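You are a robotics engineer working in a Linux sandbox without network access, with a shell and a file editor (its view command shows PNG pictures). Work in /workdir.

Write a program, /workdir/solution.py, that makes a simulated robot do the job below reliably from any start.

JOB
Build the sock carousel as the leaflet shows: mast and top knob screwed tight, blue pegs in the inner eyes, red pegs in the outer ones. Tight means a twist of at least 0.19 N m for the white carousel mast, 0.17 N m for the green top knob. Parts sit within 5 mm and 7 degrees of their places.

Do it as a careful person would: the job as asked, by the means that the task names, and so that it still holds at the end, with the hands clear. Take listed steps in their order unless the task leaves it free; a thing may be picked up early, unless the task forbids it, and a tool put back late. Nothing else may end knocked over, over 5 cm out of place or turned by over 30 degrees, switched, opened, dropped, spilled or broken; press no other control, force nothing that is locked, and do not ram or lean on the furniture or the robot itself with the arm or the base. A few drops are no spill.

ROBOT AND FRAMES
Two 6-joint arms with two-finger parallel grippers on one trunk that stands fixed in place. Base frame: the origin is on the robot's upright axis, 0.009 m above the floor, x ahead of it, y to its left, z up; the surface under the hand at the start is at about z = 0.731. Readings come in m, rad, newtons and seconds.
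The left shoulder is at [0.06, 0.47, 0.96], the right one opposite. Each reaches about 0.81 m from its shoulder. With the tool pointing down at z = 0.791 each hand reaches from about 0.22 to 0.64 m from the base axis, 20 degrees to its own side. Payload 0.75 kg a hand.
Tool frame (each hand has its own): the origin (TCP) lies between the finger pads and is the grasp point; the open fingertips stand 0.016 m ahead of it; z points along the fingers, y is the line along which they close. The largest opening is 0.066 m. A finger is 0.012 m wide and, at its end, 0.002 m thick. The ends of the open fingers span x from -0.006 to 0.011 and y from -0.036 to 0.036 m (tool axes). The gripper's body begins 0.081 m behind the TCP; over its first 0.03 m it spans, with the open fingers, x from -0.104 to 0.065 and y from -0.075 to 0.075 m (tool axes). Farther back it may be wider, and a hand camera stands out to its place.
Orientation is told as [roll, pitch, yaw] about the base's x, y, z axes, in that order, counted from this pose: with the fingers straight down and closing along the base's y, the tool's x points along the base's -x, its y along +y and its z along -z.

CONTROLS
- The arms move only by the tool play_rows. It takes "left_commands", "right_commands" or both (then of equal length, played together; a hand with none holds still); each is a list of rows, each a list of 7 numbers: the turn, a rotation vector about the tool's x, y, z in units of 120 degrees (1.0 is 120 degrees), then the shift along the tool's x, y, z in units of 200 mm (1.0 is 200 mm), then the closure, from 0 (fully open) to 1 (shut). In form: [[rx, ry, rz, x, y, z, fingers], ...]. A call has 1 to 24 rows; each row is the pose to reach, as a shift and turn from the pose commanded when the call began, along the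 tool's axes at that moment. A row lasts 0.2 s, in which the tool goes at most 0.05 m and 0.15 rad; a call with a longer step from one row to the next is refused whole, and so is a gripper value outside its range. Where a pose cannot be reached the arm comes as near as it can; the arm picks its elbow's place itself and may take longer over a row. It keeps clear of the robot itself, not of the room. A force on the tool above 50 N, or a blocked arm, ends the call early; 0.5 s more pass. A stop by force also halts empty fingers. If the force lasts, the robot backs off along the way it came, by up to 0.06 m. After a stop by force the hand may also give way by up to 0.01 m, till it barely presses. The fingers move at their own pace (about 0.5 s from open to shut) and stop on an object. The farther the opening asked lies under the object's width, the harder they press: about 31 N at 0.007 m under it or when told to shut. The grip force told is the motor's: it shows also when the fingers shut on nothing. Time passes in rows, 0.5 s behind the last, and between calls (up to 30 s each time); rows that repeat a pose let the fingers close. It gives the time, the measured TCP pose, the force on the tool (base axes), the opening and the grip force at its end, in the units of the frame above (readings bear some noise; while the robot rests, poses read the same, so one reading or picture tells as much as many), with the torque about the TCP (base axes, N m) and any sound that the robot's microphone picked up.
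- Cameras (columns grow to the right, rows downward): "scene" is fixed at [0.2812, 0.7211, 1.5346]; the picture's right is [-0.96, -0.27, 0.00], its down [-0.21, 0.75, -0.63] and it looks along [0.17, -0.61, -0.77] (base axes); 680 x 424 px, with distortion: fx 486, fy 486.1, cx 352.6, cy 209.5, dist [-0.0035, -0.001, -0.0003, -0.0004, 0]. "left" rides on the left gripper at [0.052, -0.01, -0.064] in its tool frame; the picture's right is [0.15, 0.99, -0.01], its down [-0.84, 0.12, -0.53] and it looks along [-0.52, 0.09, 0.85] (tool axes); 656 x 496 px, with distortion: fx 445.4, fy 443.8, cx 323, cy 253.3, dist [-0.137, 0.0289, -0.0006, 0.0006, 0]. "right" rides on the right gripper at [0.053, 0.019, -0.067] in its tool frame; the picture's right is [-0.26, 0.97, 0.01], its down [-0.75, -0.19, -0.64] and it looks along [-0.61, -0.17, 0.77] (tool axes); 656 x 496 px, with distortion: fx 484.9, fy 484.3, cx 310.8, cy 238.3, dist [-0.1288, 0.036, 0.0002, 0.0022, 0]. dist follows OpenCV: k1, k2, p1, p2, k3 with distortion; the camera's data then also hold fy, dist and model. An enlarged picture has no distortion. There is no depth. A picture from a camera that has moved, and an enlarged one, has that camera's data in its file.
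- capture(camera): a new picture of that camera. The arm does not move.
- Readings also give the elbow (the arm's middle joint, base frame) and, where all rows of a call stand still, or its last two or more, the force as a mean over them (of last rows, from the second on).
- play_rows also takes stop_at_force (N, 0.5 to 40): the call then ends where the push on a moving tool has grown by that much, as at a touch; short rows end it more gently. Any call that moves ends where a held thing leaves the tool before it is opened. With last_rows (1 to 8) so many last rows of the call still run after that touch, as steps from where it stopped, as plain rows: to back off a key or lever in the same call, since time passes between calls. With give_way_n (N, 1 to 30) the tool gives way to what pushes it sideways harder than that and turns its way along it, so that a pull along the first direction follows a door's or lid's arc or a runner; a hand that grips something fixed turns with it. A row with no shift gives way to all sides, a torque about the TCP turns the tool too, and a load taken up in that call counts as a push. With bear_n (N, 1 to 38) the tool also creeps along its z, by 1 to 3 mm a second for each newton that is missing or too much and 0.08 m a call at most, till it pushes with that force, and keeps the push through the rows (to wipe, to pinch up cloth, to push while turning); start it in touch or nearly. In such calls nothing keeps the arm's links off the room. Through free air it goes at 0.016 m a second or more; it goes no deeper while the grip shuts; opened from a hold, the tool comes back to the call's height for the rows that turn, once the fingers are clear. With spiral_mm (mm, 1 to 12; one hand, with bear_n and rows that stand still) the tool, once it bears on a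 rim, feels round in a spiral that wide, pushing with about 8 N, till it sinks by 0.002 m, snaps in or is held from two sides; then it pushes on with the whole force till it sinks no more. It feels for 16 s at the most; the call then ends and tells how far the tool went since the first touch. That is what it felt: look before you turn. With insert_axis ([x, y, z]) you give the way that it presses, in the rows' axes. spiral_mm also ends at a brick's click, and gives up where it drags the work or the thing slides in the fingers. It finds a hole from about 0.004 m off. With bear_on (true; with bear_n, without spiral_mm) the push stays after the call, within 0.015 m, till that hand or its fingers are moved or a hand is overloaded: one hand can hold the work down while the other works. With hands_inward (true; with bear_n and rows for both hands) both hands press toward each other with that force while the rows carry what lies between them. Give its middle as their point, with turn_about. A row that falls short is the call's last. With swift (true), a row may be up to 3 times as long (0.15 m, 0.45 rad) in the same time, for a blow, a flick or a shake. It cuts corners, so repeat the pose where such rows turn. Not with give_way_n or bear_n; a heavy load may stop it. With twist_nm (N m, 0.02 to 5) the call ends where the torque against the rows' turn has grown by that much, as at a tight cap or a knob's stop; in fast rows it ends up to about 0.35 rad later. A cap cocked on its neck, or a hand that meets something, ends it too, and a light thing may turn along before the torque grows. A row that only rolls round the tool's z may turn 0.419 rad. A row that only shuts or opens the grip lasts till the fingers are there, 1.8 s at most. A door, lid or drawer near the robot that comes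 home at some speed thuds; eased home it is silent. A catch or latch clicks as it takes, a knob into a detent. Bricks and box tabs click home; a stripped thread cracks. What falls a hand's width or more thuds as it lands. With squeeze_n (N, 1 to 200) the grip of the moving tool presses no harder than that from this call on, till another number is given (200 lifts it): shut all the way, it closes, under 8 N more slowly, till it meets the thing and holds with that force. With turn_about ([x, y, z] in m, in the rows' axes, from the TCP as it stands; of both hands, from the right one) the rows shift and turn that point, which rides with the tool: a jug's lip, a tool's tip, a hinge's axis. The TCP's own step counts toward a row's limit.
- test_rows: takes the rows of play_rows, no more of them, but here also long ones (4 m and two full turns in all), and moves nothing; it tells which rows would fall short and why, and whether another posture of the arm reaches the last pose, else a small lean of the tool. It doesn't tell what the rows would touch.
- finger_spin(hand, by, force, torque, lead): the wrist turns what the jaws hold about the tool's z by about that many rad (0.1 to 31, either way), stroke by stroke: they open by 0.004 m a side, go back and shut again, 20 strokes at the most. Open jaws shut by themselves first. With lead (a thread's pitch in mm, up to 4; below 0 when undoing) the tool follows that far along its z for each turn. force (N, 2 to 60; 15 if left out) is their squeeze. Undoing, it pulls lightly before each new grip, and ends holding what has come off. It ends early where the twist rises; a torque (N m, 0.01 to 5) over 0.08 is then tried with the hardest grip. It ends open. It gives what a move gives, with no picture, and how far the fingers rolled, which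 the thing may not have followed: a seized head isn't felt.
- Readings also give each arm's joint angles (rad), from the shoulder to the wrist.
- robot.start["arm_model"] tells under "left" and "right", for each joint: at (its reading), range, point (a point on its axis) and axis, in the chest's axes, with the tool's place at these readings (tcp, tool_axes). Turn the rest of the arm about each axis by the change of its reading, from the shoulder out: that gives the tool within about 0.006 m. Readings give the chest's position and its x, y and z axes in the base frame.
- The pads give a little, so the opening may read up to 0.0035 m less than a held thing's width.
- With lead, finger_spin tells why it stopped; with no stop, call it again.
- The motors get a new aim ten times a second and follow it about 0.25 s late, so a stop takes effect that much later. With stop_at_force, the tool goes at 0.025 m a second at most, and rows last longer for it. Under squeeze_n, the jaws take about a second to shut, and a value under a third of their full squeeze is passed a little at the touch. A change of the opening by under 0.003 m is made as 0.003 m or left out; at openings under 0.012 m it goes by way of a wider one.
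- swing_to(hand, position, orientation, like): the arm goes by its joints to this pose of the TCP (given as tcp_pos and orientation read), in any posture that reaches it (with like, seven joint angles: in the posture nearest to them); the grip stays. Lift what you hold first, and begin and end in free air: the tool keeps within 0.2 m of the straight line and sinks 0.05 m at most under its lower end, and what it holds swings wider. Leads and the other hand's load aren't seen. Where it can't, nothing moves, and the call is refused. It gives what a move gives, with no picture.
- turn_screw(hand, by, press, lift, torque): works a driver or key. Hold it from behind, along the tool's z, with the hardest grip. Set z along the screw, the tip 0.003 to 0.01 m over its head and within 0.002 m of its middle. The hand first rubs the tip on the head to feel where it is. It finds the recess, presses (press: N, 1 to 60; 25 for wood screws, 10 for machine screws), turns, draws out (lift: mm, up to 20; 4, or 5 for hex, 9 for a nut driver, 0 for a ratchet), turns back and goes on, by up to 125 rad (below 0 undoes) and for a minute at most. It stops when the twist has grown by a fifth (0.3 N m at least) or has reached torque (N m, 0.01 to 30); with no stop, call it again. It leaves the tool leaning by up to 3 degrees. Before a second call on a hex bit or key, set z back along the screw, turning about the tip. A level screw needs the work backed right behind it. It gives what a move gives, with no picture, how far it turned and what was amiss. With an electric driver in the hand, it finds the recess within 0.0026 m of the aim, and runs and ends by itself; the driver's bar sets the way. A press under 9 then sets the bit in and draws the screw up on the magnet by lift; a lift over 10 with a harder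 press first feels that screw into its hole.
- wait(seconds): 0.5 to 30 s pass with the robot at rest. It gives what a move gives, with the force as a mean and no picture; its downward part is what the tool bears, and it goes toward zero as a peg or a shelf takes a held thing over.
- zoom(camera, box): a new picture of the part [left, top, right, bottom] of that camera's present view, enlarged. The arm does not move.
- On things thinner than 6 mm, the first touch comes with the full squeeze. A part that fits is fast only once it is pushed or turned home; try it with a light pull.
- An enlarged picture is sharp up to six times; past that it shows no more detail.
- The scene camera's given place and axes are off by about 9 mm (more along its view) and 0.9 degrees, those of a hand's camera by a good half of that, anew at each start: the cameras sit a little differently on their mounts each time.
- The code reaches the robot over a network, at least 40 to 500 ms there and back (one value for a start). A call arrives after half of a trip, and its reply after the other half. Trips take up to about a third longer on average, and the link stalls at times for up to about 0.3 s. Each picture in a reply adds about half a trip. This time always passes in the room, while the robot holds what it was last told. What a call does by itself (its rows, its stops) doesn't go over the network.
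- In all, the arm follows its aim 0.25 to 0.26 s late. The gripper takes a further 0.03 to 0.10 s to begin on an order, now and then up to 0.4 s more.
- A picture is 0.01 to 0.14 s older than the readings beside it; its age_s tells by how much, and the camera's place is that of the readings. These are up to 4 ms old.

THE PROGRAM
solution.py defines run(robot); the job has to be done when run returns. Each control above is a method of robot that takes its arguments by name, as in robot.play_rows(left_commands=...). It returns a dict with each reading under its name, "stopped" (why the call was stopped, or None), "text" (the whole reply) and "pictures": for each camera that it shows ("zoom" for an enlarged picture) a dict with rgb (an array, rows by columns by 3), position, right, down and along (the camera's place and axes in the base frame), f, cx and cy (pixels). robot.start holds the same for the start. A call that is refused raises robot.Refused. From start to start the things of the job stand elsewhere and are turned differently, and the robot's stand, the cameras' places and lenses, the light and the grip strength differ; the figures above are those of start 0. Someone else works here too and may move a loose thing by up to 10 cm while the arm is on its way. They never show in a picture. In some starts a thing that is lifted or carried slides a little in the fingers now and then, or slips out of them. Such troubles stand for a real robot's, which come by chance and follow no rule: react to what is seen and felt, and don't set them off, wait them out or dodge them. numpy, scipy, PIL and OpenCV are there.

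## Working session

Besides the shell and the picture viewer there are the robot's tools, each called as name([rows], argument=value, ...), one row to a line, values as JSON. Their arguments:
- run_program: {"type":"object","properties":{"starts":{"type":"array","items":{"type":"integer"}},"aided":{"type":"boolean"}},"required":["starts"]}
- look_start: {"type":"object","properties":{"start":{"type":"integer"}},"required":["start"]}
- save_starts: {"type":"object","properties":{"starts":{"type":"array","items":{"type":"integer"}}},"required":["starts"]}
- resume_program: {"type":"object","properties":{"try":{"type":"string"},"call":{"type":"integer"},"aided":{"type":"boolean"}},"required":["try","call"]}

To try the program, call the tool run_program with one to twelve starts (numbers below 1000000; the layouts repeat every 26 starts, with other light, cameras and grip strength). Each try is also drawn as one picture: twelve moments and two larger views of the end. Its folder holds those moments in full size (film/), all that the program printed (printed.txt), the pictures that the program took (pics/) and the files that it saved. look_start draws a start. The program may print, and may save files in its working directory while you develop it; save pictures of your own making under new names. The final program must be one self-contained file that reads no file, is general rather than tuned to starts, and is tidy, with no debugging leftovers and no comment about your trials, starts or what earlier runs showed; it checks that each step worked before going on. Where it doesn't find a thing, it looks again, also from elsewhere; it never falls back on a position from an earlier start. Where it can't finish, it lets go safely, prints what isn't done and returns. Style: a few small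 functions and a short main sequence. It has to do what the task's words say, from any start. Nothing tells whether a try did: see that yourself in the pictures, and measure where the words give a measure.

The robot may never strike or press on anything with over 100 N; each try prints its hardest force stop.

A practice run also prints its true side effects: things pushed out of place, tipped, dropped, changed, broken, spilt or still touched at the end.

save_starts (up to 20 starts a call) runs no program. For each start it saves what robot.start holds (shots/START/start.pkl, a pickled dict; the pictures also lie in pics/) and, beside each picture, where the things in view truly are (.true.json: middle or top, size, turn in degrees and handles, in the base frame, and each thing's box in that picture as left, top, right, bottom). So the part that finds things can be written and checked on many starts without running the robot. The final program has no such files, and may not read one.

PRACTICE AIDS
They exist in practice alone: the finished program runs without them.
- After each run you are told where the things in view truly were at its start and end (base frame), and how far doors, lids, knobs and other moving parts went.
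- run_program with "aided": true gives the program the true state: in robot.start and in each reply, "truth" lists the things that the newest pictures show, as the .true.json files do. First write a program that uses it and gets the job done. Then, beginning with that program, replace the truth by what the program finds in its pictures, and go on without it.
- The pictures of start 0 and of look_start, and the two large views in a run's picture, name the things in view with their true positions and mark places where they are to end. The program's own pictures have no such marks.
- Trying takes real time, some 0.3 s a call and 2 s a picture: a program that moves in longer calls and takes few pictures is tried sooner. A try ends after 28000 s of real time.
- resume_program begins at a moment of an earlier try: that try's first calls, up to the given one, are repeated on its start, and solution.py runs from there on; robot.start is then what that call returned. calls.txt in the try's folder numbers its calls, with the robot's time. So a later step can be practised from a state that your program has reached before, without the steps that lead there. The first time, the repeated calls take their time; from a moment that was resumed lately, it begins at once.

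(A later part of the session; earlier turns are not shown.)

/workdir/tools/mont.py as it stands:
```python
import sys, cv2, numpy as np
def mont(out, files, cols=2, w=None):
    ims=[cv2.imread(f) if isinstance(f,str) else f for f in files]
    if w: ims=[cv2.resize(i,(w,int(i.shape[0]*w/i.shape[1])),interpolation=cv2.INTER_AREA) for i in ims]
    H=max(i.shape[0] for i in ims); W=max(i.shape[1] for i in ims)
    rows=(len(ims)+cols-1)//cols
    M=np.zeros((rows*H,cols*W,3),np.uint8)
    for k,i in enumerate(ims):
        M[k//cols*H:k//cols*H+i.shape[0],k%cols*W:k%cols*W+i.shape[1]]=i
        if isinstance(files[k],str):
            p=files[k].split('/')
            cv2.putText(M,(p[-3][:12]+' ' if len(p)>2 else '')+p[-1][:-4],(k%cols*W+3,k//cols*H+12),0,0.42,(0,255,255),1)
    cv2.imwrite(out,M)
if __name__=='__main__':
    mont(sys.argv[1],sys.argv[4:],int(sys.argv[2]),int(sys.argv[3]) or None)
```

View /workdir/runs/045_start23/film.png

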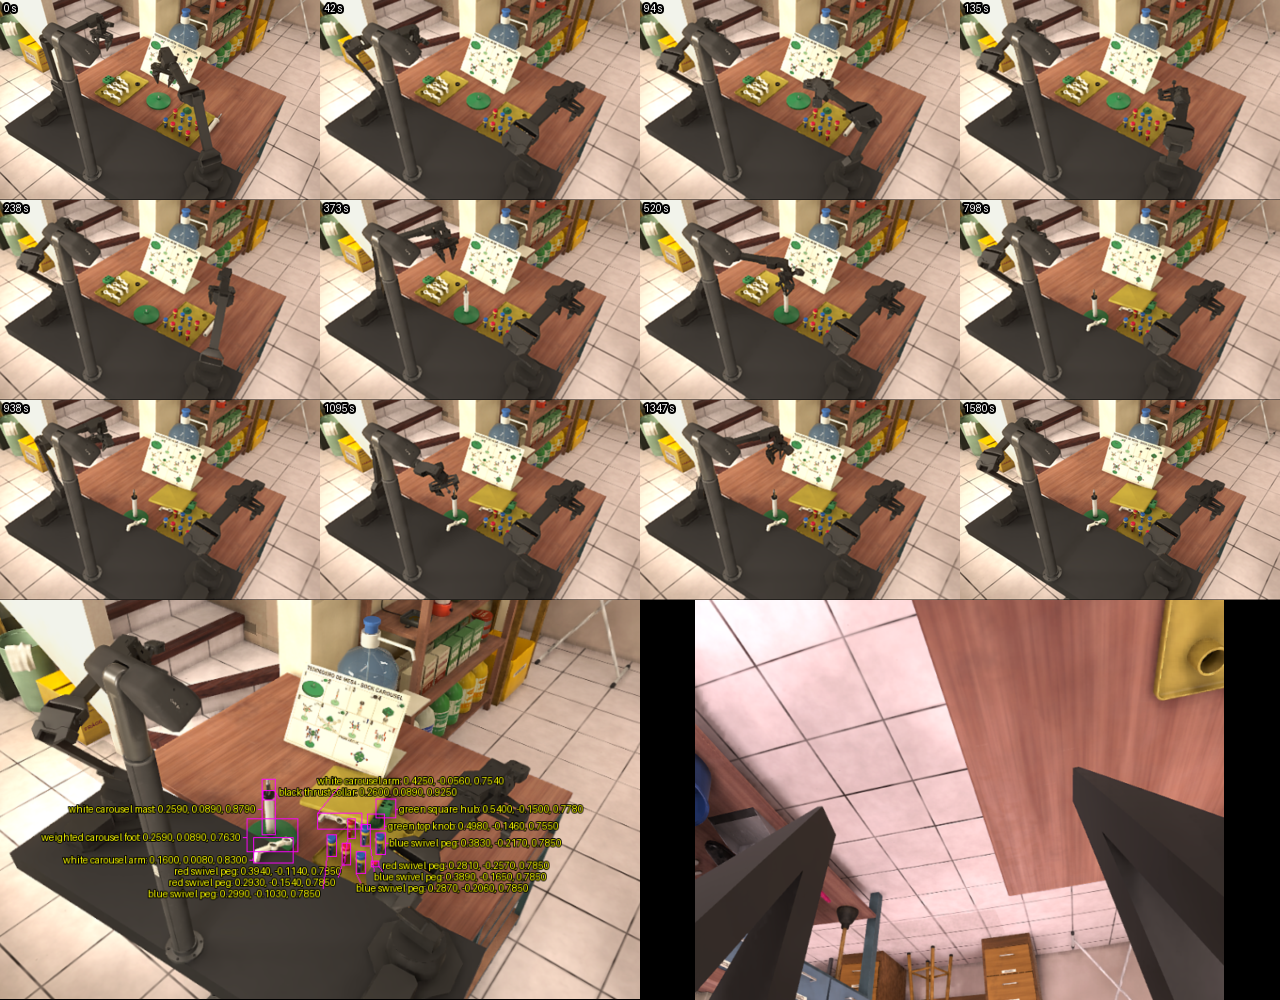

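```bash
cd /workdir; awk '{print substr($0,1,170)}' runs/045_start23/calls.txt | sed -n '225,330p'
```

```text
225 444.7 s play_rows
226 446.1 s play_rows
227 450.0 s play_rows
228 451.0 s swing_to
229 451.2 s capture
230 452.8 s play_rows
231 454.8 s play_rows
232 456.0 s play_rows
233 461.6 s play_rows
234 465.6 s play_rows
235 466.7 s play_rows
236 467.9 s play_rows
237 471.9 s play_rows
238 472.8 s swing_to
239 473.0 s capture
240 474.6 s play_rows
241 476.1 s play_rows
242 477.3 s play_rows
243 482.8 s play_rows
244 486.9 s play_rows
245 488.0 s play_rows
246 489.3 s play_rows
247 493.2 s play_rows
248 494.2 s swing_to
249 494.5 s capture
250 495.8 s play_rows
251 496.9 s play_rows
252 498.5 s play_rows
253 499.6 s play_rows
254 500.9 s play_rows
255 502.0 s play_rows
256 503.2 s play_rows
257 505.3 s play_rows
258 506.3 s swing_to
259 506.5 s capture
260 507.9 s play_rows
261 508.9 s play_rows
262 510.1 s play_rows
263 511.8 s play_rows
264 512.9 s play_rows
265 514.2 s play_rows
266 515.6 s play_rows
267 516.9 s play_rows
268 518.3 s play_rows
269 519.7 s play_rows
270 521.0 s play_rows
271 522.4 s play_rows
272 523.7 s play_rows
273 525.0 s play_rows
274 526.4 s play_rows
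275 527.8 s play_rows
276 529.2 s play_rows
277 530.5 s play_rows
278 531.9 s play_rows
279 533.2 s play_rows
280 534.6 s play_rows
281 535.7 s play_rows
282 536.7 s play_rows
283 538.5 s play_rows
284 540.1 s play_rows
285 540.4 s capture
286 546.3 s play_rows
287 547.2 s swing_to
288 547.5 s capture
289 550.2 s play_rows
290 550.4 s capture
291 552.8 s play_rows
292 553.8 s play_rows
293 555.0 s play_rows
294 557.6 s play_rows
295 557.9 s capture
296 564.4 s play_rows
297 566.7 s play_rows
298 567.7 s swing_to
299 567.9 s capture
300 570.1 s play_rows
301 570.4 s capture
302 572.6 s play_rows
303 574.0 s play_rows
304 575.3 s play_rows
305 576.7 s play_rows
306 578.1 s play_rows
307 579.4 s play_rows
308 580.6 s play_rows
309 580.9 s capture
310 582.6 s play_rows
311 583.8 s play_rows
312 585.5 s play_rows
313 585.8 s capture
314 592.3 s play_rows
315 594.9 s play_rows
316 595.9 s swing_to
317 596.1 s capture
318 597.9 s play_rows
319 598.1 s capture
320 599.4 s play_rows
321 600.9 s play_rows
322 602.6 s play_rows
323 605.2 s play_rows
324 605.4 s capture
325 612.0 s play_rows
326 613.2 s play_rows
327 614.1 s swing_to
328 614.4 s capture
329 619.7 s play_rows
330 620.0 s capture
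```

```bash
cd /workdir; ls runs/045_start23/pics | grep png | sed -n '25,90p' | tr '\n' ' '
```

```text
092_right.png 096_right.png 099_right.png 106_left.png 109_left.png 132_left.png 138_right.png 141_right.png 145_right.png 150_right.png 153_right.png 157_right.png 159_right.png 165_right.png 170_right.png 172_left.png 176_left.png 177_right.png 181_right.png 183_left.png 188_left.png 189_right.png 197_right.png 200_left.png 203_left.png 204_right.png 208_right.png 215_left.png 219_left.png 224_left.png 226_left.png 232_left.png 244_left.png 255_left.png 266_left.png 277_left.png 288_left.png 298_left.png 325_left.png 329_left.png 331_left.png 336_left.png 340_left.png 342_left.png 351_left.png 355_left.png 359_left.png 361_left.png 366_left.png 371_left.png 373_right.png 379_right.png 382_right.png 386_right.png 389_right.png 392_right.png 395_right.png 398_right.png 401_right.png 404_right.png 408_right.png 412_right.png 415_right.png 421_left.png 431_left.png 434_left.png 
```

```bash
cd /workdir; P=runs/045_start23/pics; python tools/mont.py view/a.png 3 520 $P/355_left.png $P/359_left.png $P/361_left.png $P/366_left.png $P/371_left.png $P/373_right.png $P/379_right.png $P/382_right.png $P/386_right.png; sed -n '325,345p' runs/045_start23/calls.txt
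```

```text
325 612.0 s play_rows
326 613.2 s play_rows
327 614.1 s swing_to
328 614.4 s capture
329 619.7 s play_rows
330 620.0 s capture
331 623.8 s play_rows
332 627.0 s play_rows
333 628.2 s swing_to
334 632.6 s play_rows
335 633.6 s swing_to
336 633.9 s capture
337 637.6 s play_rows
338 638.6 s swing_to
339 638.8 s capture
340 644.3 s play_rows
341 645.2 s swing_to
342 645.5 s capture
343 650.5 s play_rows
344 651.5 s swing_to
345 651.7 s capture
```

View /workdir/view/a.png

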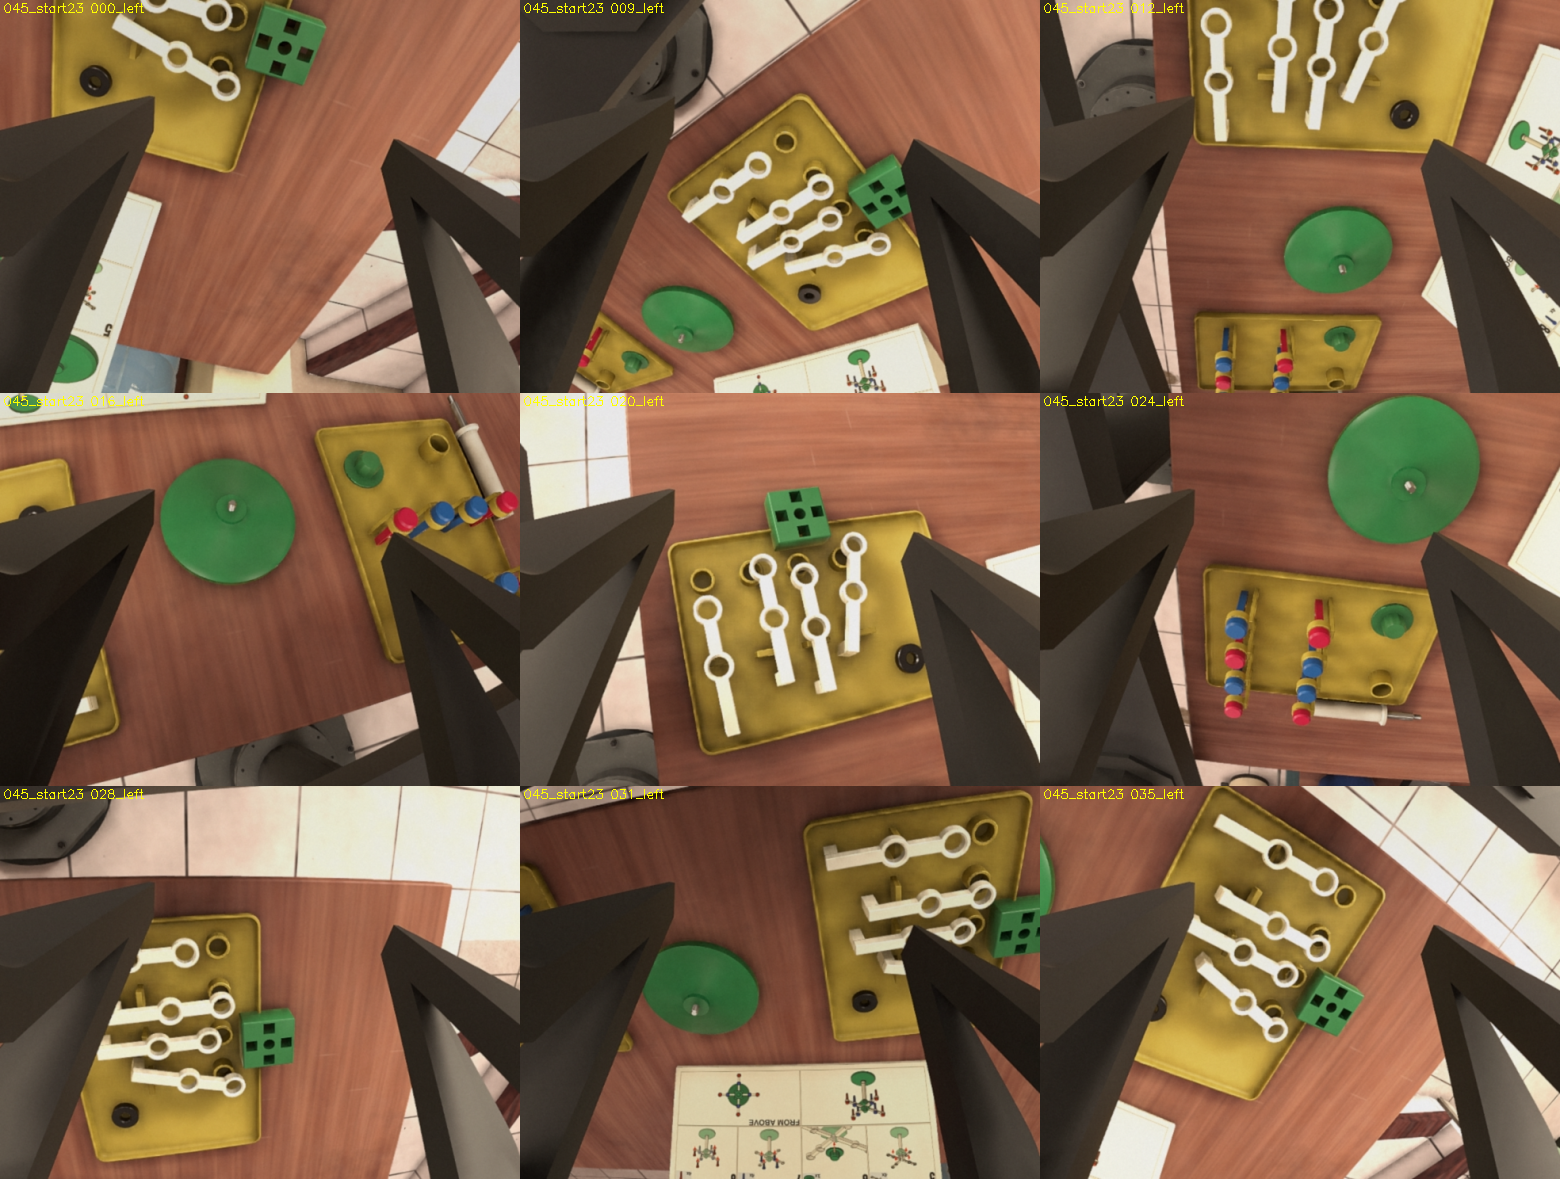

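```bash
cd /workdir; P=runs/045_start23/pics; ls $P | grep png | head -26 | tr '\n' ' '; python tools/mont.py view/a.png 3 520 $(ls $P/*_left.png | sed -n '1,9p'); cat runs/045_start18/printed.txt; ls runs/045_start18/pics | grep -c png
```

```text
000_left.png 000_right.png 000_scene.png 009_left.png 012_left.png 016_left.png 020_left.png 024_left.png 028_left.png 031_left.png 035_left.png 039_left.png 042_left.png 046_left.png 049_left.png 058_right.png 062_right.png 066_right.png 070_right.png 074_right.png 078_right.png 081_right.png 085_right.png 088_right.png 092_right.png 096_right.png Setback (green knob): no hand can get at the part
Setback (green knob): no hand can get at the part
Setback (green knob): no hand can get at the part
Setback (green knob): no hand can get at the part
Setback (green knob): no hand can get at the part
Setback (green knob): no hand can get at the part
Setback (green knob): no hand can get at the part
Giving up: no hand can get at the part. Not done: green knob, blue pegs, red pegs, the last check of tightness.
265
```

View /workdir/view/a.png

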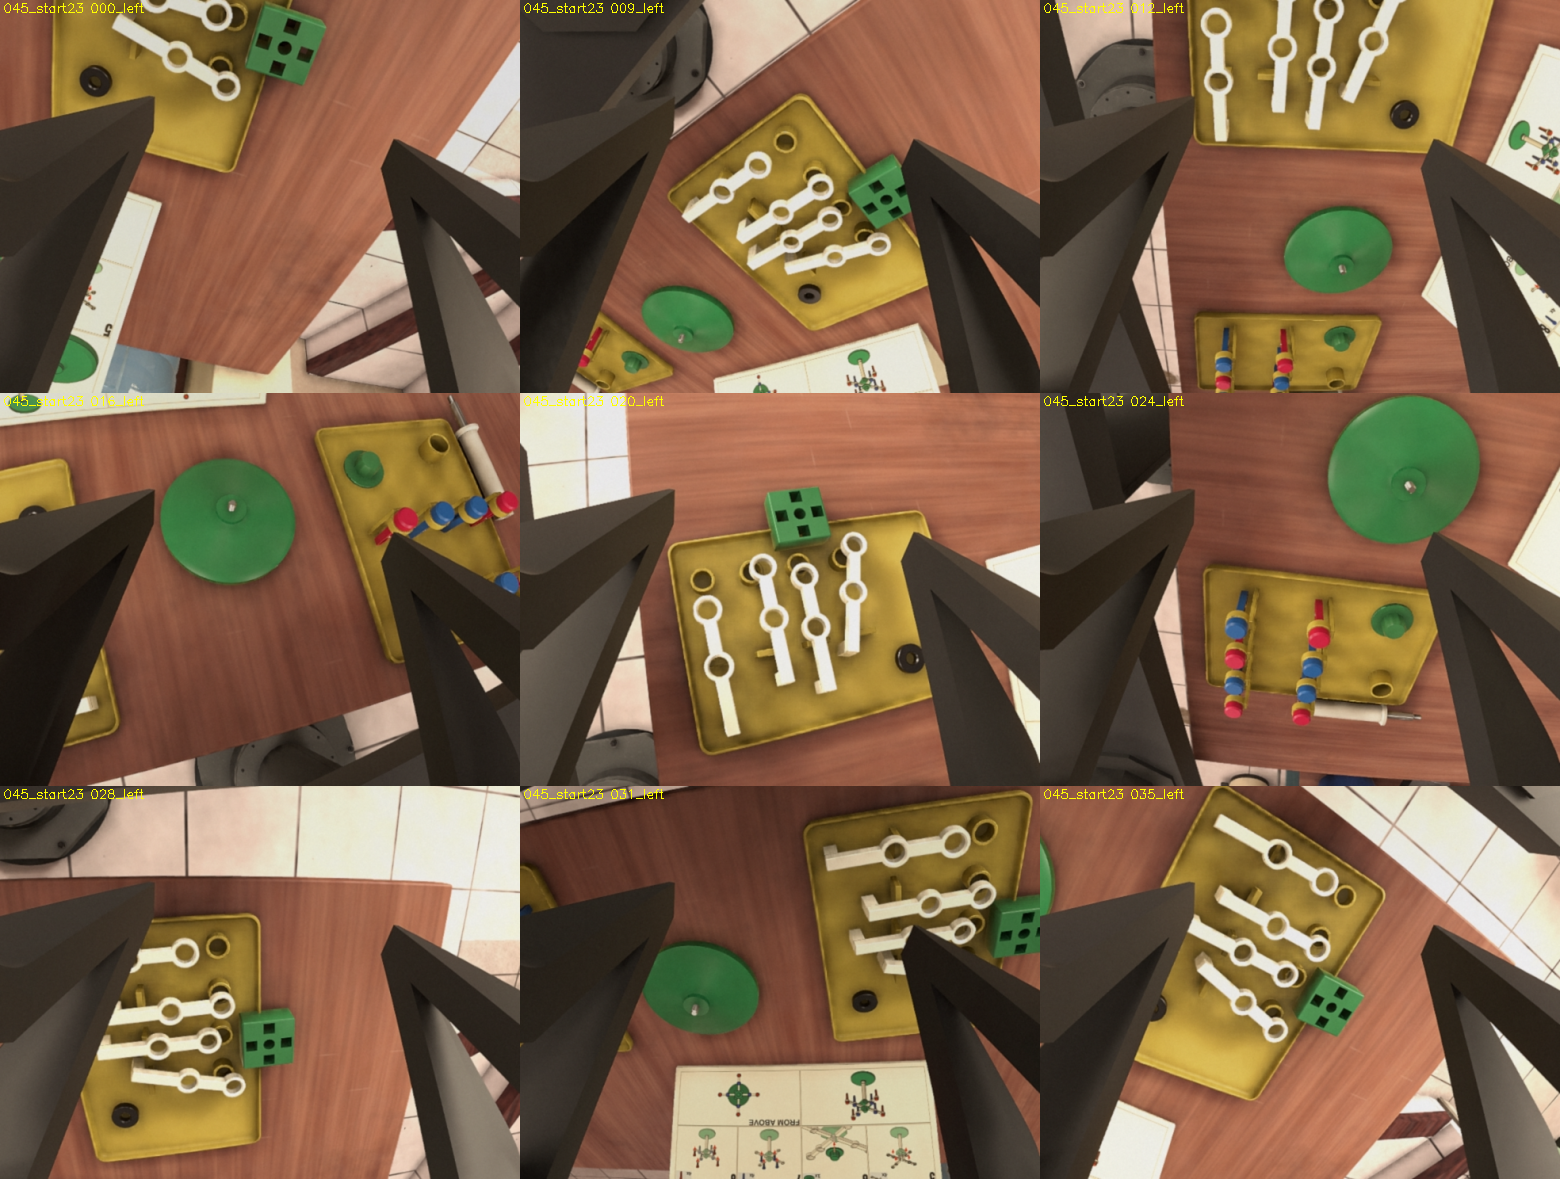

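View /workdir/runs/045_start18/film.png

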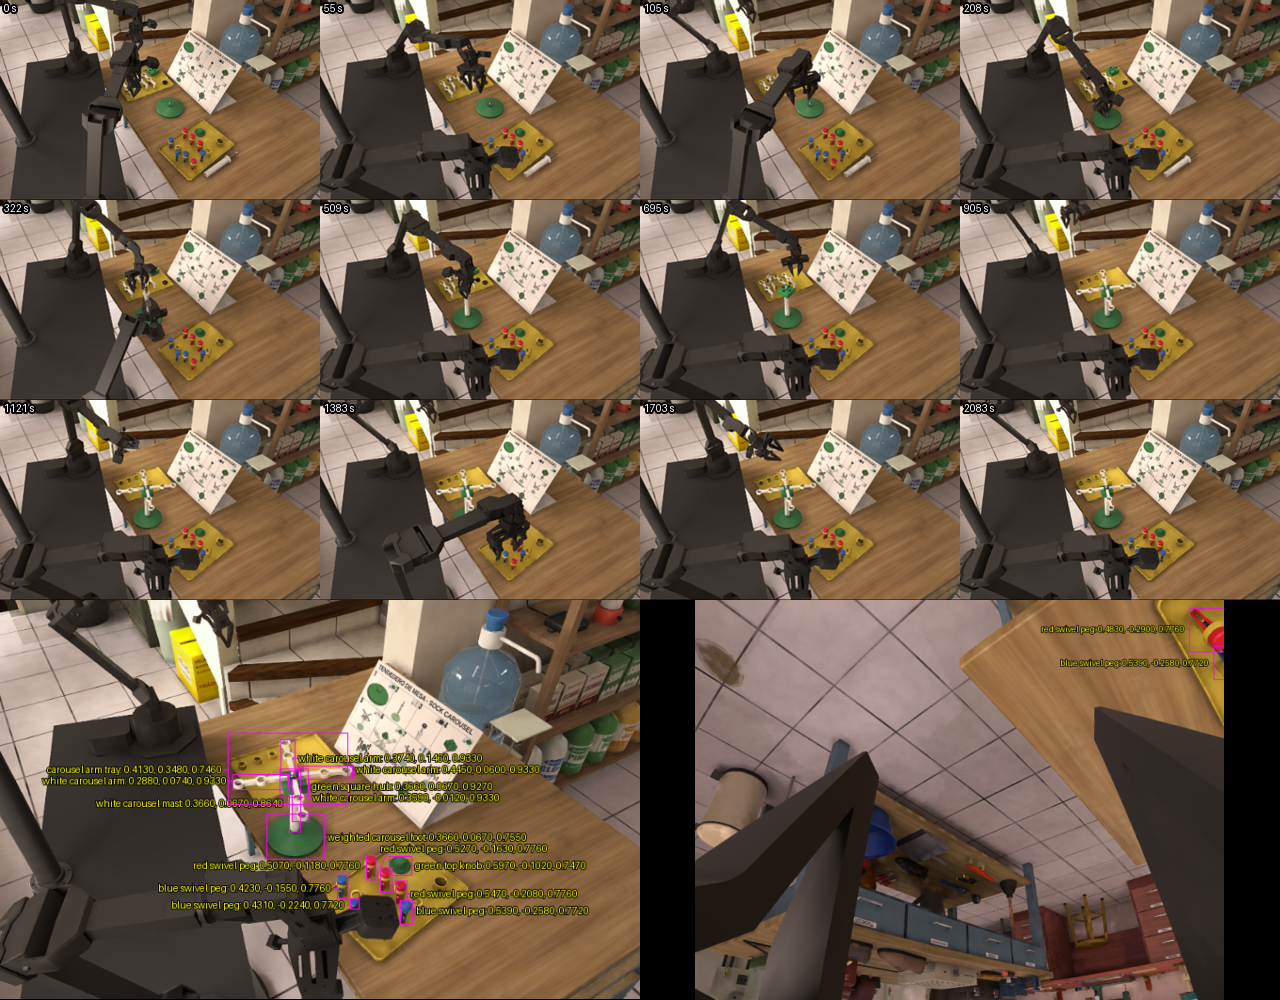

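```bash
cd /workdir; cat dev/lib.py; cat dev/mock.py; cat tools/dev.sh; cat runs/045_start18/pics/009_left.json 2>/dev/null || ls runs/045_start18/pics | head
```

```text
import glob,pickle,os,sys,time
for f in sorted(glob.glob('/workdir/src/*.py')): exec(compile(open(f).read(),f,'exec'))
np.set_printoptions(precision=2,suppress=True,linewidth=200)
Hand.__getstate__=lambda s:{k:({a:b for a,b in v.items() if a!='pictures'} if k=='reply' else v) for k,v in s.__dict__.items() if k!='robot'}
def draw(p,bodies,k=1):
    im=cv2.resize(p.rgb[...,::-1],None,fx=k,fy=k,interpolation=cv2.INTER_CUBIC)
    for b in list(bodies):
        ch,bo=outline(b,p,list(bodies)+p.covers)
        for u,f in zip(p.project(b.to_world(b.shape.edges[ch,0])),bo): cv2.circle(im,tuple(np.round(((u+.5)*k-.5)*16).astype(int).tolist()),14,(255,0,255) if f else (255,255,0),-1,cv2.LINE_AA,4)
    return im
def start_key(robot): return '%08x'%(int(robot.start['pictures']['left']['f']*1000+robot.start['pictures']['right']['cx']*7919e1)%2**32)
def dev_hands(robot):
    "calibrated, parked hands + truth list (cached per start)"
    H=[Hand(robot,s) for s in('left','right')]; fn='/workdir/cache/%s.pkl'%start_key(robot)
    for h in H: h.travel(h.goal-.25*np.eye(6)[1]); h.travel(PARKED*MIRROR[h.side]); h.anchor()
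    if not os.path.exists(fn):
        pics=[]; tr=list(robot.start.get('truth',[]))
        for h in H:
            for q in SURVEY:
                h.travel(q*MIRROR[h.side]); r=robot.capture(camera=h.side); pics.append(Picture(h,r['pictures'][h.side]))
                for t in r.get('truth',[]):
                    if 'centre' in t and not any(o['name']==t['name'] and norm(np.subtract(o['centre'],t['centre']))<.02 for o in tr if 'centre' in o): tr.append(t)
            h.travel(PARKED*MIRROR[h.side])
        spots=calibrate(H,pics); pickle.dump((H,pics,spots,tr),open(fn,'wb'))
    H0,pics,spots,tr=pickle.load(open(fn,'rb'))
    for h,g in zip(H,H0): h.offsets,h.mount=g.offsets,g.mount; h.travel(PARKED*MIRROR[h.side]); h.anchor()
    for p in pics: p.hand=H[p.hand.side=='right']; p.place()
    return H,pics,spots,[t for t in tr if 'centre' in t]
KINDS={'weighted carousel foot':(FOOT,'green',23),'green square hub':(HUB,'green',14),'black thrust collar':(COLLAR,'black',4.5),'green top knob':(KNOB,'green',11.4),'red swivel peg':(PEG,'red',35.7),'blue swivel peg':(PEG,'blue',35.7),'white carousel mast':(MAST,'white',96.5),'white carousel arm':(ARM,'white',14)}
def true_scale(tr): return [t for t in tr if 'foot' in t['name']][0]['size'][0]/.15
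def true_body(t,scale):
    S,c,z=KINDS[t['name']]; b=Body(S,c,frame(rot(t['yaw']*DEG*Z)),scale); b.pose=shift(t['centre']-b.point((S.low+S.high)[0]/2/MM,0,z))@b.pose; return b
def checkpoint(robot,name,state):
    r=robot.wait(seconds=.5); pickle.dump(state,open('/workdir/ckpt/%s.pkl'%ck_key(r),'wb')); print('CKPT',name,'t',r['t'])
def ck_key(r): return '%.1f_%d'%(r['t'],round(1000*np.sum(np.abs(r['left_joint angles'])+np.abs(r['right_joint angles']))))
def restore(robot):
    fs=glob.glob('/workdir/ckpt/%.1f_*.pkl'%robot.start['t']); k=int(ck_key(robot.start).split('_')[1])
    return pickle.load(open(min(fs,key=lambda f:abs(int(f[:-4].split('_')[-1])-k)),'rb'))
def _shape_reduce(s):
    n=[k for k in('FOOT','MAST','COLLAR','HUB','ARM','KNOB','PEG','PEG_TRAY','ARM_TRAY','LEAFLET','TRUNK') if globals()[k] is s]
    return (_shape,(n[0],)) if n else (Shape,s.lofts)
def _shape(n): return globals()[n]
Shape.__reduce__=_shape_reduce
def say(h,tag=''):
    t=h.reply['text']; extra=[l for l in t.split('\n') if not l.startswith(('left','right','chest','t:'))]
    print(tag,'t',h.reply['t'],'p',h.tool[:3,3]*1000,'F',h.read('force'),'T',h.read('ft_torque'),'gap %.1f'%(h.gap*1000),h.read('grip_force'),h.reply['stopped'],' '.join(extra)[:400])
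def tell(robot,h,*names):
    for t in robot.capture(camera=h.side)['truth']:
        if any(n in t['name'] for n in names): print('   truth',t['name'][-6:],t['centre'],t['yaw'],t['tilt'])
def snap(name,ps,bodies=()):
    sys.path.insert(0,'/workdir/tools'); from mont import mont
    mont(name+'.png',[draw(p,bodies) for p in ps],min(len(ps),3),420)

def load(s):
    H,P,spots,tr=pickle.load(open(f'/workdir/cache/s{s}','rb'))
    for p in P: p.place()
    return H,P,spots,[t for t in tr if 'centre' in t]

def closest(P,c): return sorted((p for p in P if p.shows(c)),key=lambda p:norm(p.camera[:3,3]-c))[:8]
def why(b,h,poses,gap,ign=()):
    "what limits a series of poses"
    q=inverse(h.side,poses); c,r=hand_balls(h,q,gap,False); o='jr %s'%joint_room(q)
    for x in b.bodies(h.load,*ign):
        d=x.distance(c.reshape(-1,3)).reshape(c.shape[:-1])-r
        if d.min()<.002: o+=' %s:%.1f@%s'%(sname(x),d.min()*1000,tuple(map(int,np.unravel_index(d.argmin(),d.shape))))
    return o+' floor %.1f'%((c[...,2]-r-b.height).min()*1000)
def sname(x): return ([k for k in('FOOT','MAST','COLLAR','HUB','ARM','KNOB','PEG','PEG_TRAY','ARM_TRAY','LEAFLET','TRUNK') if globals()[k] is x.shape]+['?'])[0]
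"kinematic mock: python dev/mock.py STARTS"
import sys; sys.path[:0]=['/workdir/dev']
import warnings; warnings.simplefilter("ignore")
import lib; from lib import *
class Mock:
    class Refused(Exception): pass
    def __init__(s,n):
        s.start=pickle.load(open(f'/workdir/shots/{n}/start.pkl','rb')); s.r={k:v for k,v in s.start.items() if k!='pictures'}; s.r['stopped']=None; s.t=0; s.calls=0; s.pics=0
    def play_rows(s,**k):
        side='left' if 'left_commands' in k else 'right'; rows=k[side+'_commands']; row=np.array(rows[-1]); s.r=dict(s.r)
        T=frame(Rotation.from_euler('xyz',s.r[side+'_orientation']).as_matrix()@DOWN,s.r[side+'_tcp_pos'])@frame(rot(row[:3]*120*DEG),row[3:6]*.2)
        s.r[side+'_tcp_pos']=T[:3,3]; s.r[side+'_orientation']=Rotation.from_matrix(T[:3,:3]@DOWN).as_euler('xyz')
        if row[6]<1: s.r[side+'_finger_gap']=OPEN*(1-row[6])
        s.t+=.2*len(rows)+.8; s.calls+=1; return s.r
    def swing_to(s,**k): s.t+=1; s.calls+=1; return s.r
    def capture(s,camera): s.pics+=1; return dict(pictures=s.start['pictures'])
Hand.command=lambda s,q,step:forward(s.side,q-s.offsets)
def shut(h,w,squeeze=0): h.grip(0); h.robot.r[h.side+'_finger_gap']=w
lib.shut_on=shut; lib.locate=lambda *a:None; lib.locate_carousel=lambda b,p,pic:p.at(p.pose); lib.look_back=lambda *a:None; lib.pull_tight=lambda h:True; lib.push_in=lambda h,s,p,m:h.slide(p); lib.take_stock=lambda *a:None
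_rd=lib.run_down
def rd(h):
    _rd(h); rd.n+=1; return rd.n%7!=0
rd.n=0; lib.run_down=rd
def insp(b,p): print('[look %d]'%len(list(look_around(b,b.nearest_hand(p.core),p.core,5))),end=' '); p.share=1
lib.inspect=insp
def radii(b): return '(%.0f %.0f)'%tuple(1000*norm((b.foot.point()-SHOULDER[s])[:2]) for s in SHOULDER)
def bearings(b):
    known,trays,T=pickle.load(open(f'/workdir/cache/k{N}','rb')); survey(b); b.fixtures+=[k for k in known[:3] if k.shape is LEAFLET]; b.trays=[k for k in known[:3] if k.shape is not LEAFLET]; b.built=[known[3]]; b.loose=known[4:]; b.table=T; b.height=known[3].point()[2]; print(N,radii(b),end=' '); MESS(b)
def MESS(b): pass
lib.get_bearings=bearings
_tk,_sp=lib.take,lib.spin_carousel
def tk(b,m):
    if m.body and m.body.shape is MAST: print(radii(b),end=' ')
    if m.cost<np.inf: g=inv(m.pose)@m.body.pose; print('%s:%s%.0f/%.1f'%(sname(m.body)[0].lower() if m.body.shape is not PEG else m.body.colour[0],m.hand.side[0].upper(),np.arctan2(-g[0,2],-g[2,2])/DEG,m.cost),end=' ',flush=True)
    _tk(b,m)
def sp(b,a): print('SPIN%.0f'%(a/DEG),end=' '); _sp(b,a)
lib.take,lib.spin_carousel=tk,sp
def main(n):
    global N; N=n
    R=Mock(N); t0=time.time(); run(R); print('| sim %.0f calls %d pics %d cpu %.0f'%(R.t,R.calls,R.pics,time.time()-t0))
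if __name__=='__main__':
    for n in sys.argv[1:]: main(n)
# tools/dev.sh "args of tracer.run"
cat > /workdir/solution.py <<EOF
import sys; sys.path[:0]=['/workdir/dev','/workdir/tools']
def run(robot):
    import tracer; tracer.run(robot,$1)
EOF
{"position": [0.2258, 0.5696, 1.1258], "right": [0.7079, 0.693, -0.1367], "down": [0.6237, -0.5226, 0.5812], "along": [0.3314, -0.4967, -0.8022], "f": 396.6, "cx": 337.2, "cy": 245.8, "fy": 396.2, "dist": [-0.1269, 0.0278, 0.0011, -0.0001, 0], "model": "radial", "age_s": 0.091}
```

```bash
cd /workdir; ls dev tools cache shots; cat dev/trace.py 2>/dev/null | head -150
```

```text
cache:
017e5974.pkl
017e5a1f.pkl
018258b3.pkl
0183b240.pkl
01880070.pkl
018f79f8.pkl
0190dbfc.pkl
0190ea4a.pkl
01920d6a.pkl
01937ce1.pkl
01944856.pkl
01944899.pkl
019486b5.pkl
019de96d.pkl
heldarms
k0
k1
k10
k11
k12
k2
k3
k36
k4
k5
k6
k7
k8
k9
s0
s1
s10
s11
s12
s2
s3
s36
s4
s5
s6
s7
s8
s9

dev:
__pycache__
cal0.py
cks.py
dims.py
findtest.py
grav.py
hand0.py
insp.py
kin.py
lib.py
lib0.py
mess.py
mock.py
models.py
pegx.py
pushx.py
refail.py
selfx.py
sfm.py
threadx.py
tracer.py

shots:
0
1
10
11
12
2
26
27
28
29
3
30
31
32
33
34
35
36
37
38
4
5
52
53
54
55
56
57
58
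6
7
8
9

tools:
__pycache__
build.py
dev.sh
ed.py
lg.sh
loosen.py
mont.py
pushes.py
sum.sh
truth.py
```

```bash
cd /workdir; cat dev/tracer.py; cat tools/sum.sh tools/lg.sh tools/ed.py
```

```text
"development wrapper: logs to log.txt, overlays to fits/, checkpoints to ck/ ; resume via RESUME file lookup by time"
import os,sys,time,pickle,glob,traceback
SRC=os.environ.get('SRC')
import lib; from lib import *
F=open('log.txt','w'); os.makedirs('fits',exist_ok=True); os.makedirs('ck',exist_ok=True)
class S: n=0; t=0; truth=[]; bench=None; depth=0; t0=time.time()
def log(*a): print('%4d %6.1f'%(S.n,S.t),' '*S.depth+' '.join(map(str,a)),file=F,flush=True)
class Proxy:
    def __init__(s,r): s._r=r; s.start=r.start; s.Refused=r.Refused
    def __getattr__(s,k):
        def f(**kw):
            S.n+=1
            if time.time()-S.t0>6500: raise Stop
            try: r=getattr(s._r,k)(**kw)
            except s.Refused as e: log('REFUSED',k,str(e)[:300]); raise
            S.t=r.get('t',S.t)
            if k=='capture': S.truth=[t for t in r.get('truth',[]) if 'centre' in t]; TR[S.n]=S.truth
            else:
                ex=' '.join(l for l in r['text'].split('\n') if not l.startswith(('left','right','chest','t:','stops so far')))
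                if r['stopped'] or 'heard' in ex or ex.strip(): log('NOTE',k,ex[:200] or r['stopped'])
            return r
        return f
def mm(v): return '('+' '.join('%.1f'%x for x in np.ravel(v)*1000)+')'
def dg(v): return '<'+' '.join('%.1f'%x for x in np.ravel(v)/DEG)+'>'
def wrapf(name,pre=None,post=None):
    f=getattr(lib,name)
    def g(*a,**k):
        x=pre(*a,**k) if pre else ''
        if x is not None: log(name,x)
        S.depth+=1
        try: r=f(*a,**k)
        except Failed as e:
            if not hasattr(e,'seen'): e.seen=1; log('FAILED in',name,e)
            raise
        finally: S.depth-=1
        if post: log(name,'->',post(r,*a,**k))
        return r
    setattr(lib,name,g)
def terr(b):
    o=[true_body(t,b.scale) for t in S.truth if t['name'] in KINDS and KINDS[t['name']][:2]==(b.shape,b.colour)]
    if not o: return 'no truth' if S.truth else ''
    z=[v[2] for v in KINDS.values() if v[0] is b.shape][0]; x=(b.shape.low+b.shape.high)[0]/2/MM
    return 'err'+mm(min((b.point(x,0,z)-t.point(x,0,z) for t in o),key=norm))
_fit=lib.fit
def fit2(bodies,pics,others=(),*a,_f=None,**k):
    p0=bodies[0].pose.copy(); c0=bodies[0].core; m=(_f or _fit)(bodies,pics,others,*a,**k); b=bodies[0]
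    if len(pics)<=3 and sname(b)!='?' and S.t>120:
        log('fit',sname(b)+('x%d'%len(bodies) if len(bodies)>1 else '')+('/%dp'%len(pics) if len(pics)>1 else ''),'%.2f'%getattr(m,'share',m),mm(b.core-c0),dg(rotvec(b.pose@inv(p0))),terr(b))
        for i,p in enumerate(pics):
            if not hasattr(p,'marks'): p.marks={}; p.fn='fits/%04d_%d.jpg'%(S.n,i)
            p.marks[b.shape,len(bodies)>1]=np.vstack([p.project(x.to_world(x.shape.edges[outline(x,p,[*bodies,*others,*p.covers])[0][::2],0])) for x in bodies])
            im=p.rgb[...,::-1].copy()
            for (_,many),us in p.marks.items():
                for u in us: cv2.circle(im,tuple(np.round(u*16).astype(int).tolist()),12,(255,255,0) if many else (255,0,255),-1,cv2.LINE_AA,4)
            cv2.imwrite(p.fn,im)
    return m
lib.fit=fit2
_best=lib.best_fit
def best2(*a):
    lib.fit=_fit
    try: return fit2(*a,_f=_best)
    finally: lib.fit=fit2
lib.best_fit=best2
def mv(m):
    if m.cost==np.inf: return 'none'
    return '%s cost %.1f at %s tilt %.0f q%s'%(m.hand.side,m.cost,mm(m.pose[:3,3]),angle_between(m.pose[:3,2],-Z)/DEG,inverse(m.hand.side,m.pose))
def hs(h): return 'F%s T%s gap %.1f'%(h.read('force'),h.read('ft_torque'),h.gap*1000)
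def stock(b): return 'foot %s scale %.3f '%(mm(b.foot.point()),b.foot.scale)+' '.join('%s%s/%.0f/%.2f'%(sname(x),mm(x.core),angle_between(x.axis,Z)/DEG,x.share) for x in b.loose)
wrapf('approach',lambda b,m:(sname(m.body) if m.body else '')+' '+mv(m),lambda r,b,m:hs(m.hand))
wrapf('shut_on',lambda *a:None,lambda r,h,w,*a:'w %.1f '%(w*1000)+hs(h))
wrapf('line_up',lambda b,m,st,n:mv(m)+' nudge'+mm(n),lambda r,b,m,st,n:'off'+mm((m.hand.tool@m.hand.hold-r@m.hand.hold)[:3,3]))
wrapf('lower',lambda *a:None,lambda r,h,g:'left %.1f off%s %s '%(r*1000,mm((h.tool@h.hold-g@h.hold)[:3,3]),dg(rotvec(h.tool@inv(g))))+hs(h))
wrapf('has_entered',lambda *a:None,lambda r,*a:str(r))
wrapf('run_down',lambda *a:None,lambda r,h:'%s roll %.2f '%(r,h.joints[5])+hs(h))
wrapf('pull_tight',lambda *a:None,lambda r,h:'%s roll %.2f '%(r,h.joints[5])+hs(h))
wrapf('best_stand',lambda *a:None,lambda r,b:'%s -> %s gain %.2f'%(mm(b.foot.point()),mm(r[0]),r[1]))
wrapf('inspect',lambda b,p:sname(p)+mm(p.core),lambda r,b,p:mm(p.core)+str(p.axis)+terr(p))
for n in('get_bearings','take_stock'): wrapf(n,None,lambda r,b,*a:stock(b))
for n in('put_down','free_hands','spin_carousel','screw_home','press_home','put_on','hand_over','look_into','drag_foot','watch_load'):
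    if hasattr(lib,n): wrapf(n)
def push2(h,seat,pose,most,_f=lib.push_in):
    o=[]; p=h.press
    def g(f,*a): r=p(f,*a); o.append('%d/%.0f:%.1f'%(f,h.read('force')[2],1000*(h.tool-pose)[2,3])); return r
    h.press=g
    try: _f(h,seat,pose,most)
    finally: del h.press
    log('push',*o,mm(seat.base.pose[:3,:3].T@(h.tool-pose)[:3,3]),dg(seat.base.pose[:3,:3].T@rotvec(h.tool@inv(pose))))
lib.push_in=push2
wrapf('is_in_seat',lambda *a:None,lambda r,b,st,s,p,P:'%s rel%s tilt %.1f'%(r,mm(apply(inv(s.base.place(s.pose)),p.core)-p.shape.core*p.scale),angle_between(s.base.place(s.pose)[:3,2],p.axis)/DEG))
_settle=Hand.settle
def settle2(h,pose,tolerance=MM,point=0*Z):
    e=[]; f=h.follow; err=lambda:apply(h.tool,point)-apply(pose,point); e.append(err())
    def g(*a,**k): r=f(*a,**k); e.append(err()); SET.append((h.side,a[0][-1],h.trim.copy(),h.joints,inverse(h.side,h.aim)+h.offsets)); return r
    SET.append((h.side,None,None,h.joints,inverse(h.side,h.aim)+h.offsets))
    h.follow=g
    try: ok=_settle(h,pose,tolerance,point)
    finally: del h.follow
    if len(e)>4: log('settle %.1f'%(tolerance*1000),' '.join('%.1f'%(norm(x)*1000) for x in e),mm(e[-1]))
    return ok
SET=[]; Hand.settle=settle2
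Bench.__getstate__=lambda s:{k:v for k,v in s.__dict__.items() if k!='errors'}
def ck(b,*a,**k):
    pickle.dump(b,open('ck/%.1f.pkl'%S.t,'wb')); return 'CKPT '+(a[-1].name if a and isinstance(a[-1],Step) else '')+' real %.0f'%(time.time()-S.t0)
wrapf('advance',ck)
_survey=lib.survey
def survey2(b):
    P=_survey(b)
    if b.built: pickle.dump((b,P),open('survey%04d.pkl'%S.n,'wb'))
    return P
lib.survey=survey2
def keep(name):
    f=getattr(lib,name)
    def g(*a):
        poses=[(x,x.pose) for x in a[0].bodies()]
        try: return f(*a)
        except Failed:
            pickle.dump((name,a,poses,S.truth),open('fail%04d.pkl'%S.n,'wb')); raise
    setattr(lib,name,g)
for n in('locate','locate_carousel'): keep(n)
TR={}
def verdict():
    pickle.dump(TR,open('truths.pkl','wb'))
    log('TILTS',*['%s %.0f'%(t['name'][:1]+t['name'].split()[-1],t['tilt']) for t in S.truth if t['name'] in KINDS and t['centre'][2]>.85])
class Stop(Exception): pass
def run(robot,resume=None,upto=None,stop=99):
    _f=lib.free_hands; S.fails=0
    def fh(*a,**k):
        S.fails+=1
        if S.fails>=stop: raise Stop
        return _f(*a,**k)
    lib.free_hands=fh
    R=Proxy(robot); S.t=robot.start['t']
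    if upto:
        _d=lib.is_done; lib.is_done=lambda b,st:_d(b,st) or [s.name for s in STEPS].index(st.name)>=upto
    try:
        if S.t>0:
            b=pickle.load(open(min(glob.glob('/workdir/%s/ck/*'%resume),key=lambda f:abs(float(f.split('/')[-1][:-4])-S.t)),'rb')); b.errors=(Failed,robot.Refused)
            rep=dict(robot.start) if 'left_orientation' in robot.start else b.hands[0].reply
            for h in b.hands: h.robot=R; h.reply=rep
            Bench.__init__=lambda s,r:s.__dict__.update(b.__dict__)
            b.__dict__.setdefault('peg_force',18); b.__dict__.setdefault('patience',14); [h.__dict__.setdefault('stopped',None) for h in b.hands]
            lib.get_bearings=lambda b:None; lib.raise_hands=lambda b:None
        lib.run(R)
    except Stop: pass
    except Exception: log(traceback.format_exc()); print(traceback.format_exc()[-600:])
    verdict()
    import resource; log('END real %.0f cpu %.0f rss %d'%(time.time()-S.t0,time.process_time(),resource.getrusage(0).ru_maxrss/1024))
for d in /workdir/runs/$1_*; do echo == ${d##*/}; grep -E "FAILED|NOTE|END|TILTS|REFUSED|spin_car|hand_over|put_down" $d/log.txt | grep -v "torque grew" | sed 's/the commanded pose.*//; s/play_rows stopped in row//' | cut -c1-200; done
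# lg.sh RUN_START from to
awk -v a=$2 -v b=$3 '$1>=a && $1<=b' /workdir/runs/$1/log.txt | cut -c1-${4:-180}
import re
def sub(f,a,b):
    f='/workdir/'+f if '/' in f else [g for g in __import__('glob').glob('/workdir/src/*.py') if f in g][0]
    s=open(f).read(); assert s.count(a)==1,(f,a,s.count(a)); open(f,'w').write(s.replace(a,b))
def fn(name,text):
    "replace the top-level def of that name in src"
    for f in sorted(__import__('glob').glob('/workdir/src/*.py')):
        s=open(f).read(); m=re.search(r'^def %s\(.*?(?=^\S|\Z)'%name,s,re.S|re.M)
        if m:
            open(f,'w').write(s[:m.start()]+(text.strip('\n')+'\n\n\n' if text.strip() else '')+s[m.end():]); return
    raise KeyError(name)
```

save_starts(starts=[13,14,15,16,17,18,19,20,21,22,23,24])

```text
shots/13: start.pkl, pics/000_scene.true.json, pics/000_right.true.json, pics/000_left.true.json
shots/14: start.pkl, pics/000_scene.true.json, pics/000_right.true.json, pics/000_left.true.json
shots/15: start.pkl, pics/000_scene.true.json, pics/000_right.true.json, pics/000_left.true.json
shots/16: start.pkl, pics/000_scene.true.json, pics/000_right.true.json, pics/000_left.true.json
shots/17: start.pkl, pics/000_scene.true.json, pics/000_right.true.json, pics/000_left.true.json
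shots/18: start.pkl, pics/000_scene.true.json, pics/000_right.true.json, pics/000_left.true.json
shots/19: start.pkl, pics/000_scene.true.json, pics/000_right.true.json, pics/000_left.true.json
shots/20: start.pkl, pics/000_scene.true.json, pics/000_right.true.json, pics/000_left.true.json
shots/21: start.pkl, pics/000_scene.true.json, pics/000_right.true.json, pics/000_left.true.json
shots/22: start.pkl, pics/000_scene.true.json, pics/000_right.true.json, pics/000_left.true.json
shots/23: start.pkl, pics/000_scene.true.json, pics/000_right.true.json, pics/000_left.true.json
shots/24: start.pkl, pics/000_scene.true.json, pics/000_right.true.json, pics/000_left.true.json
```

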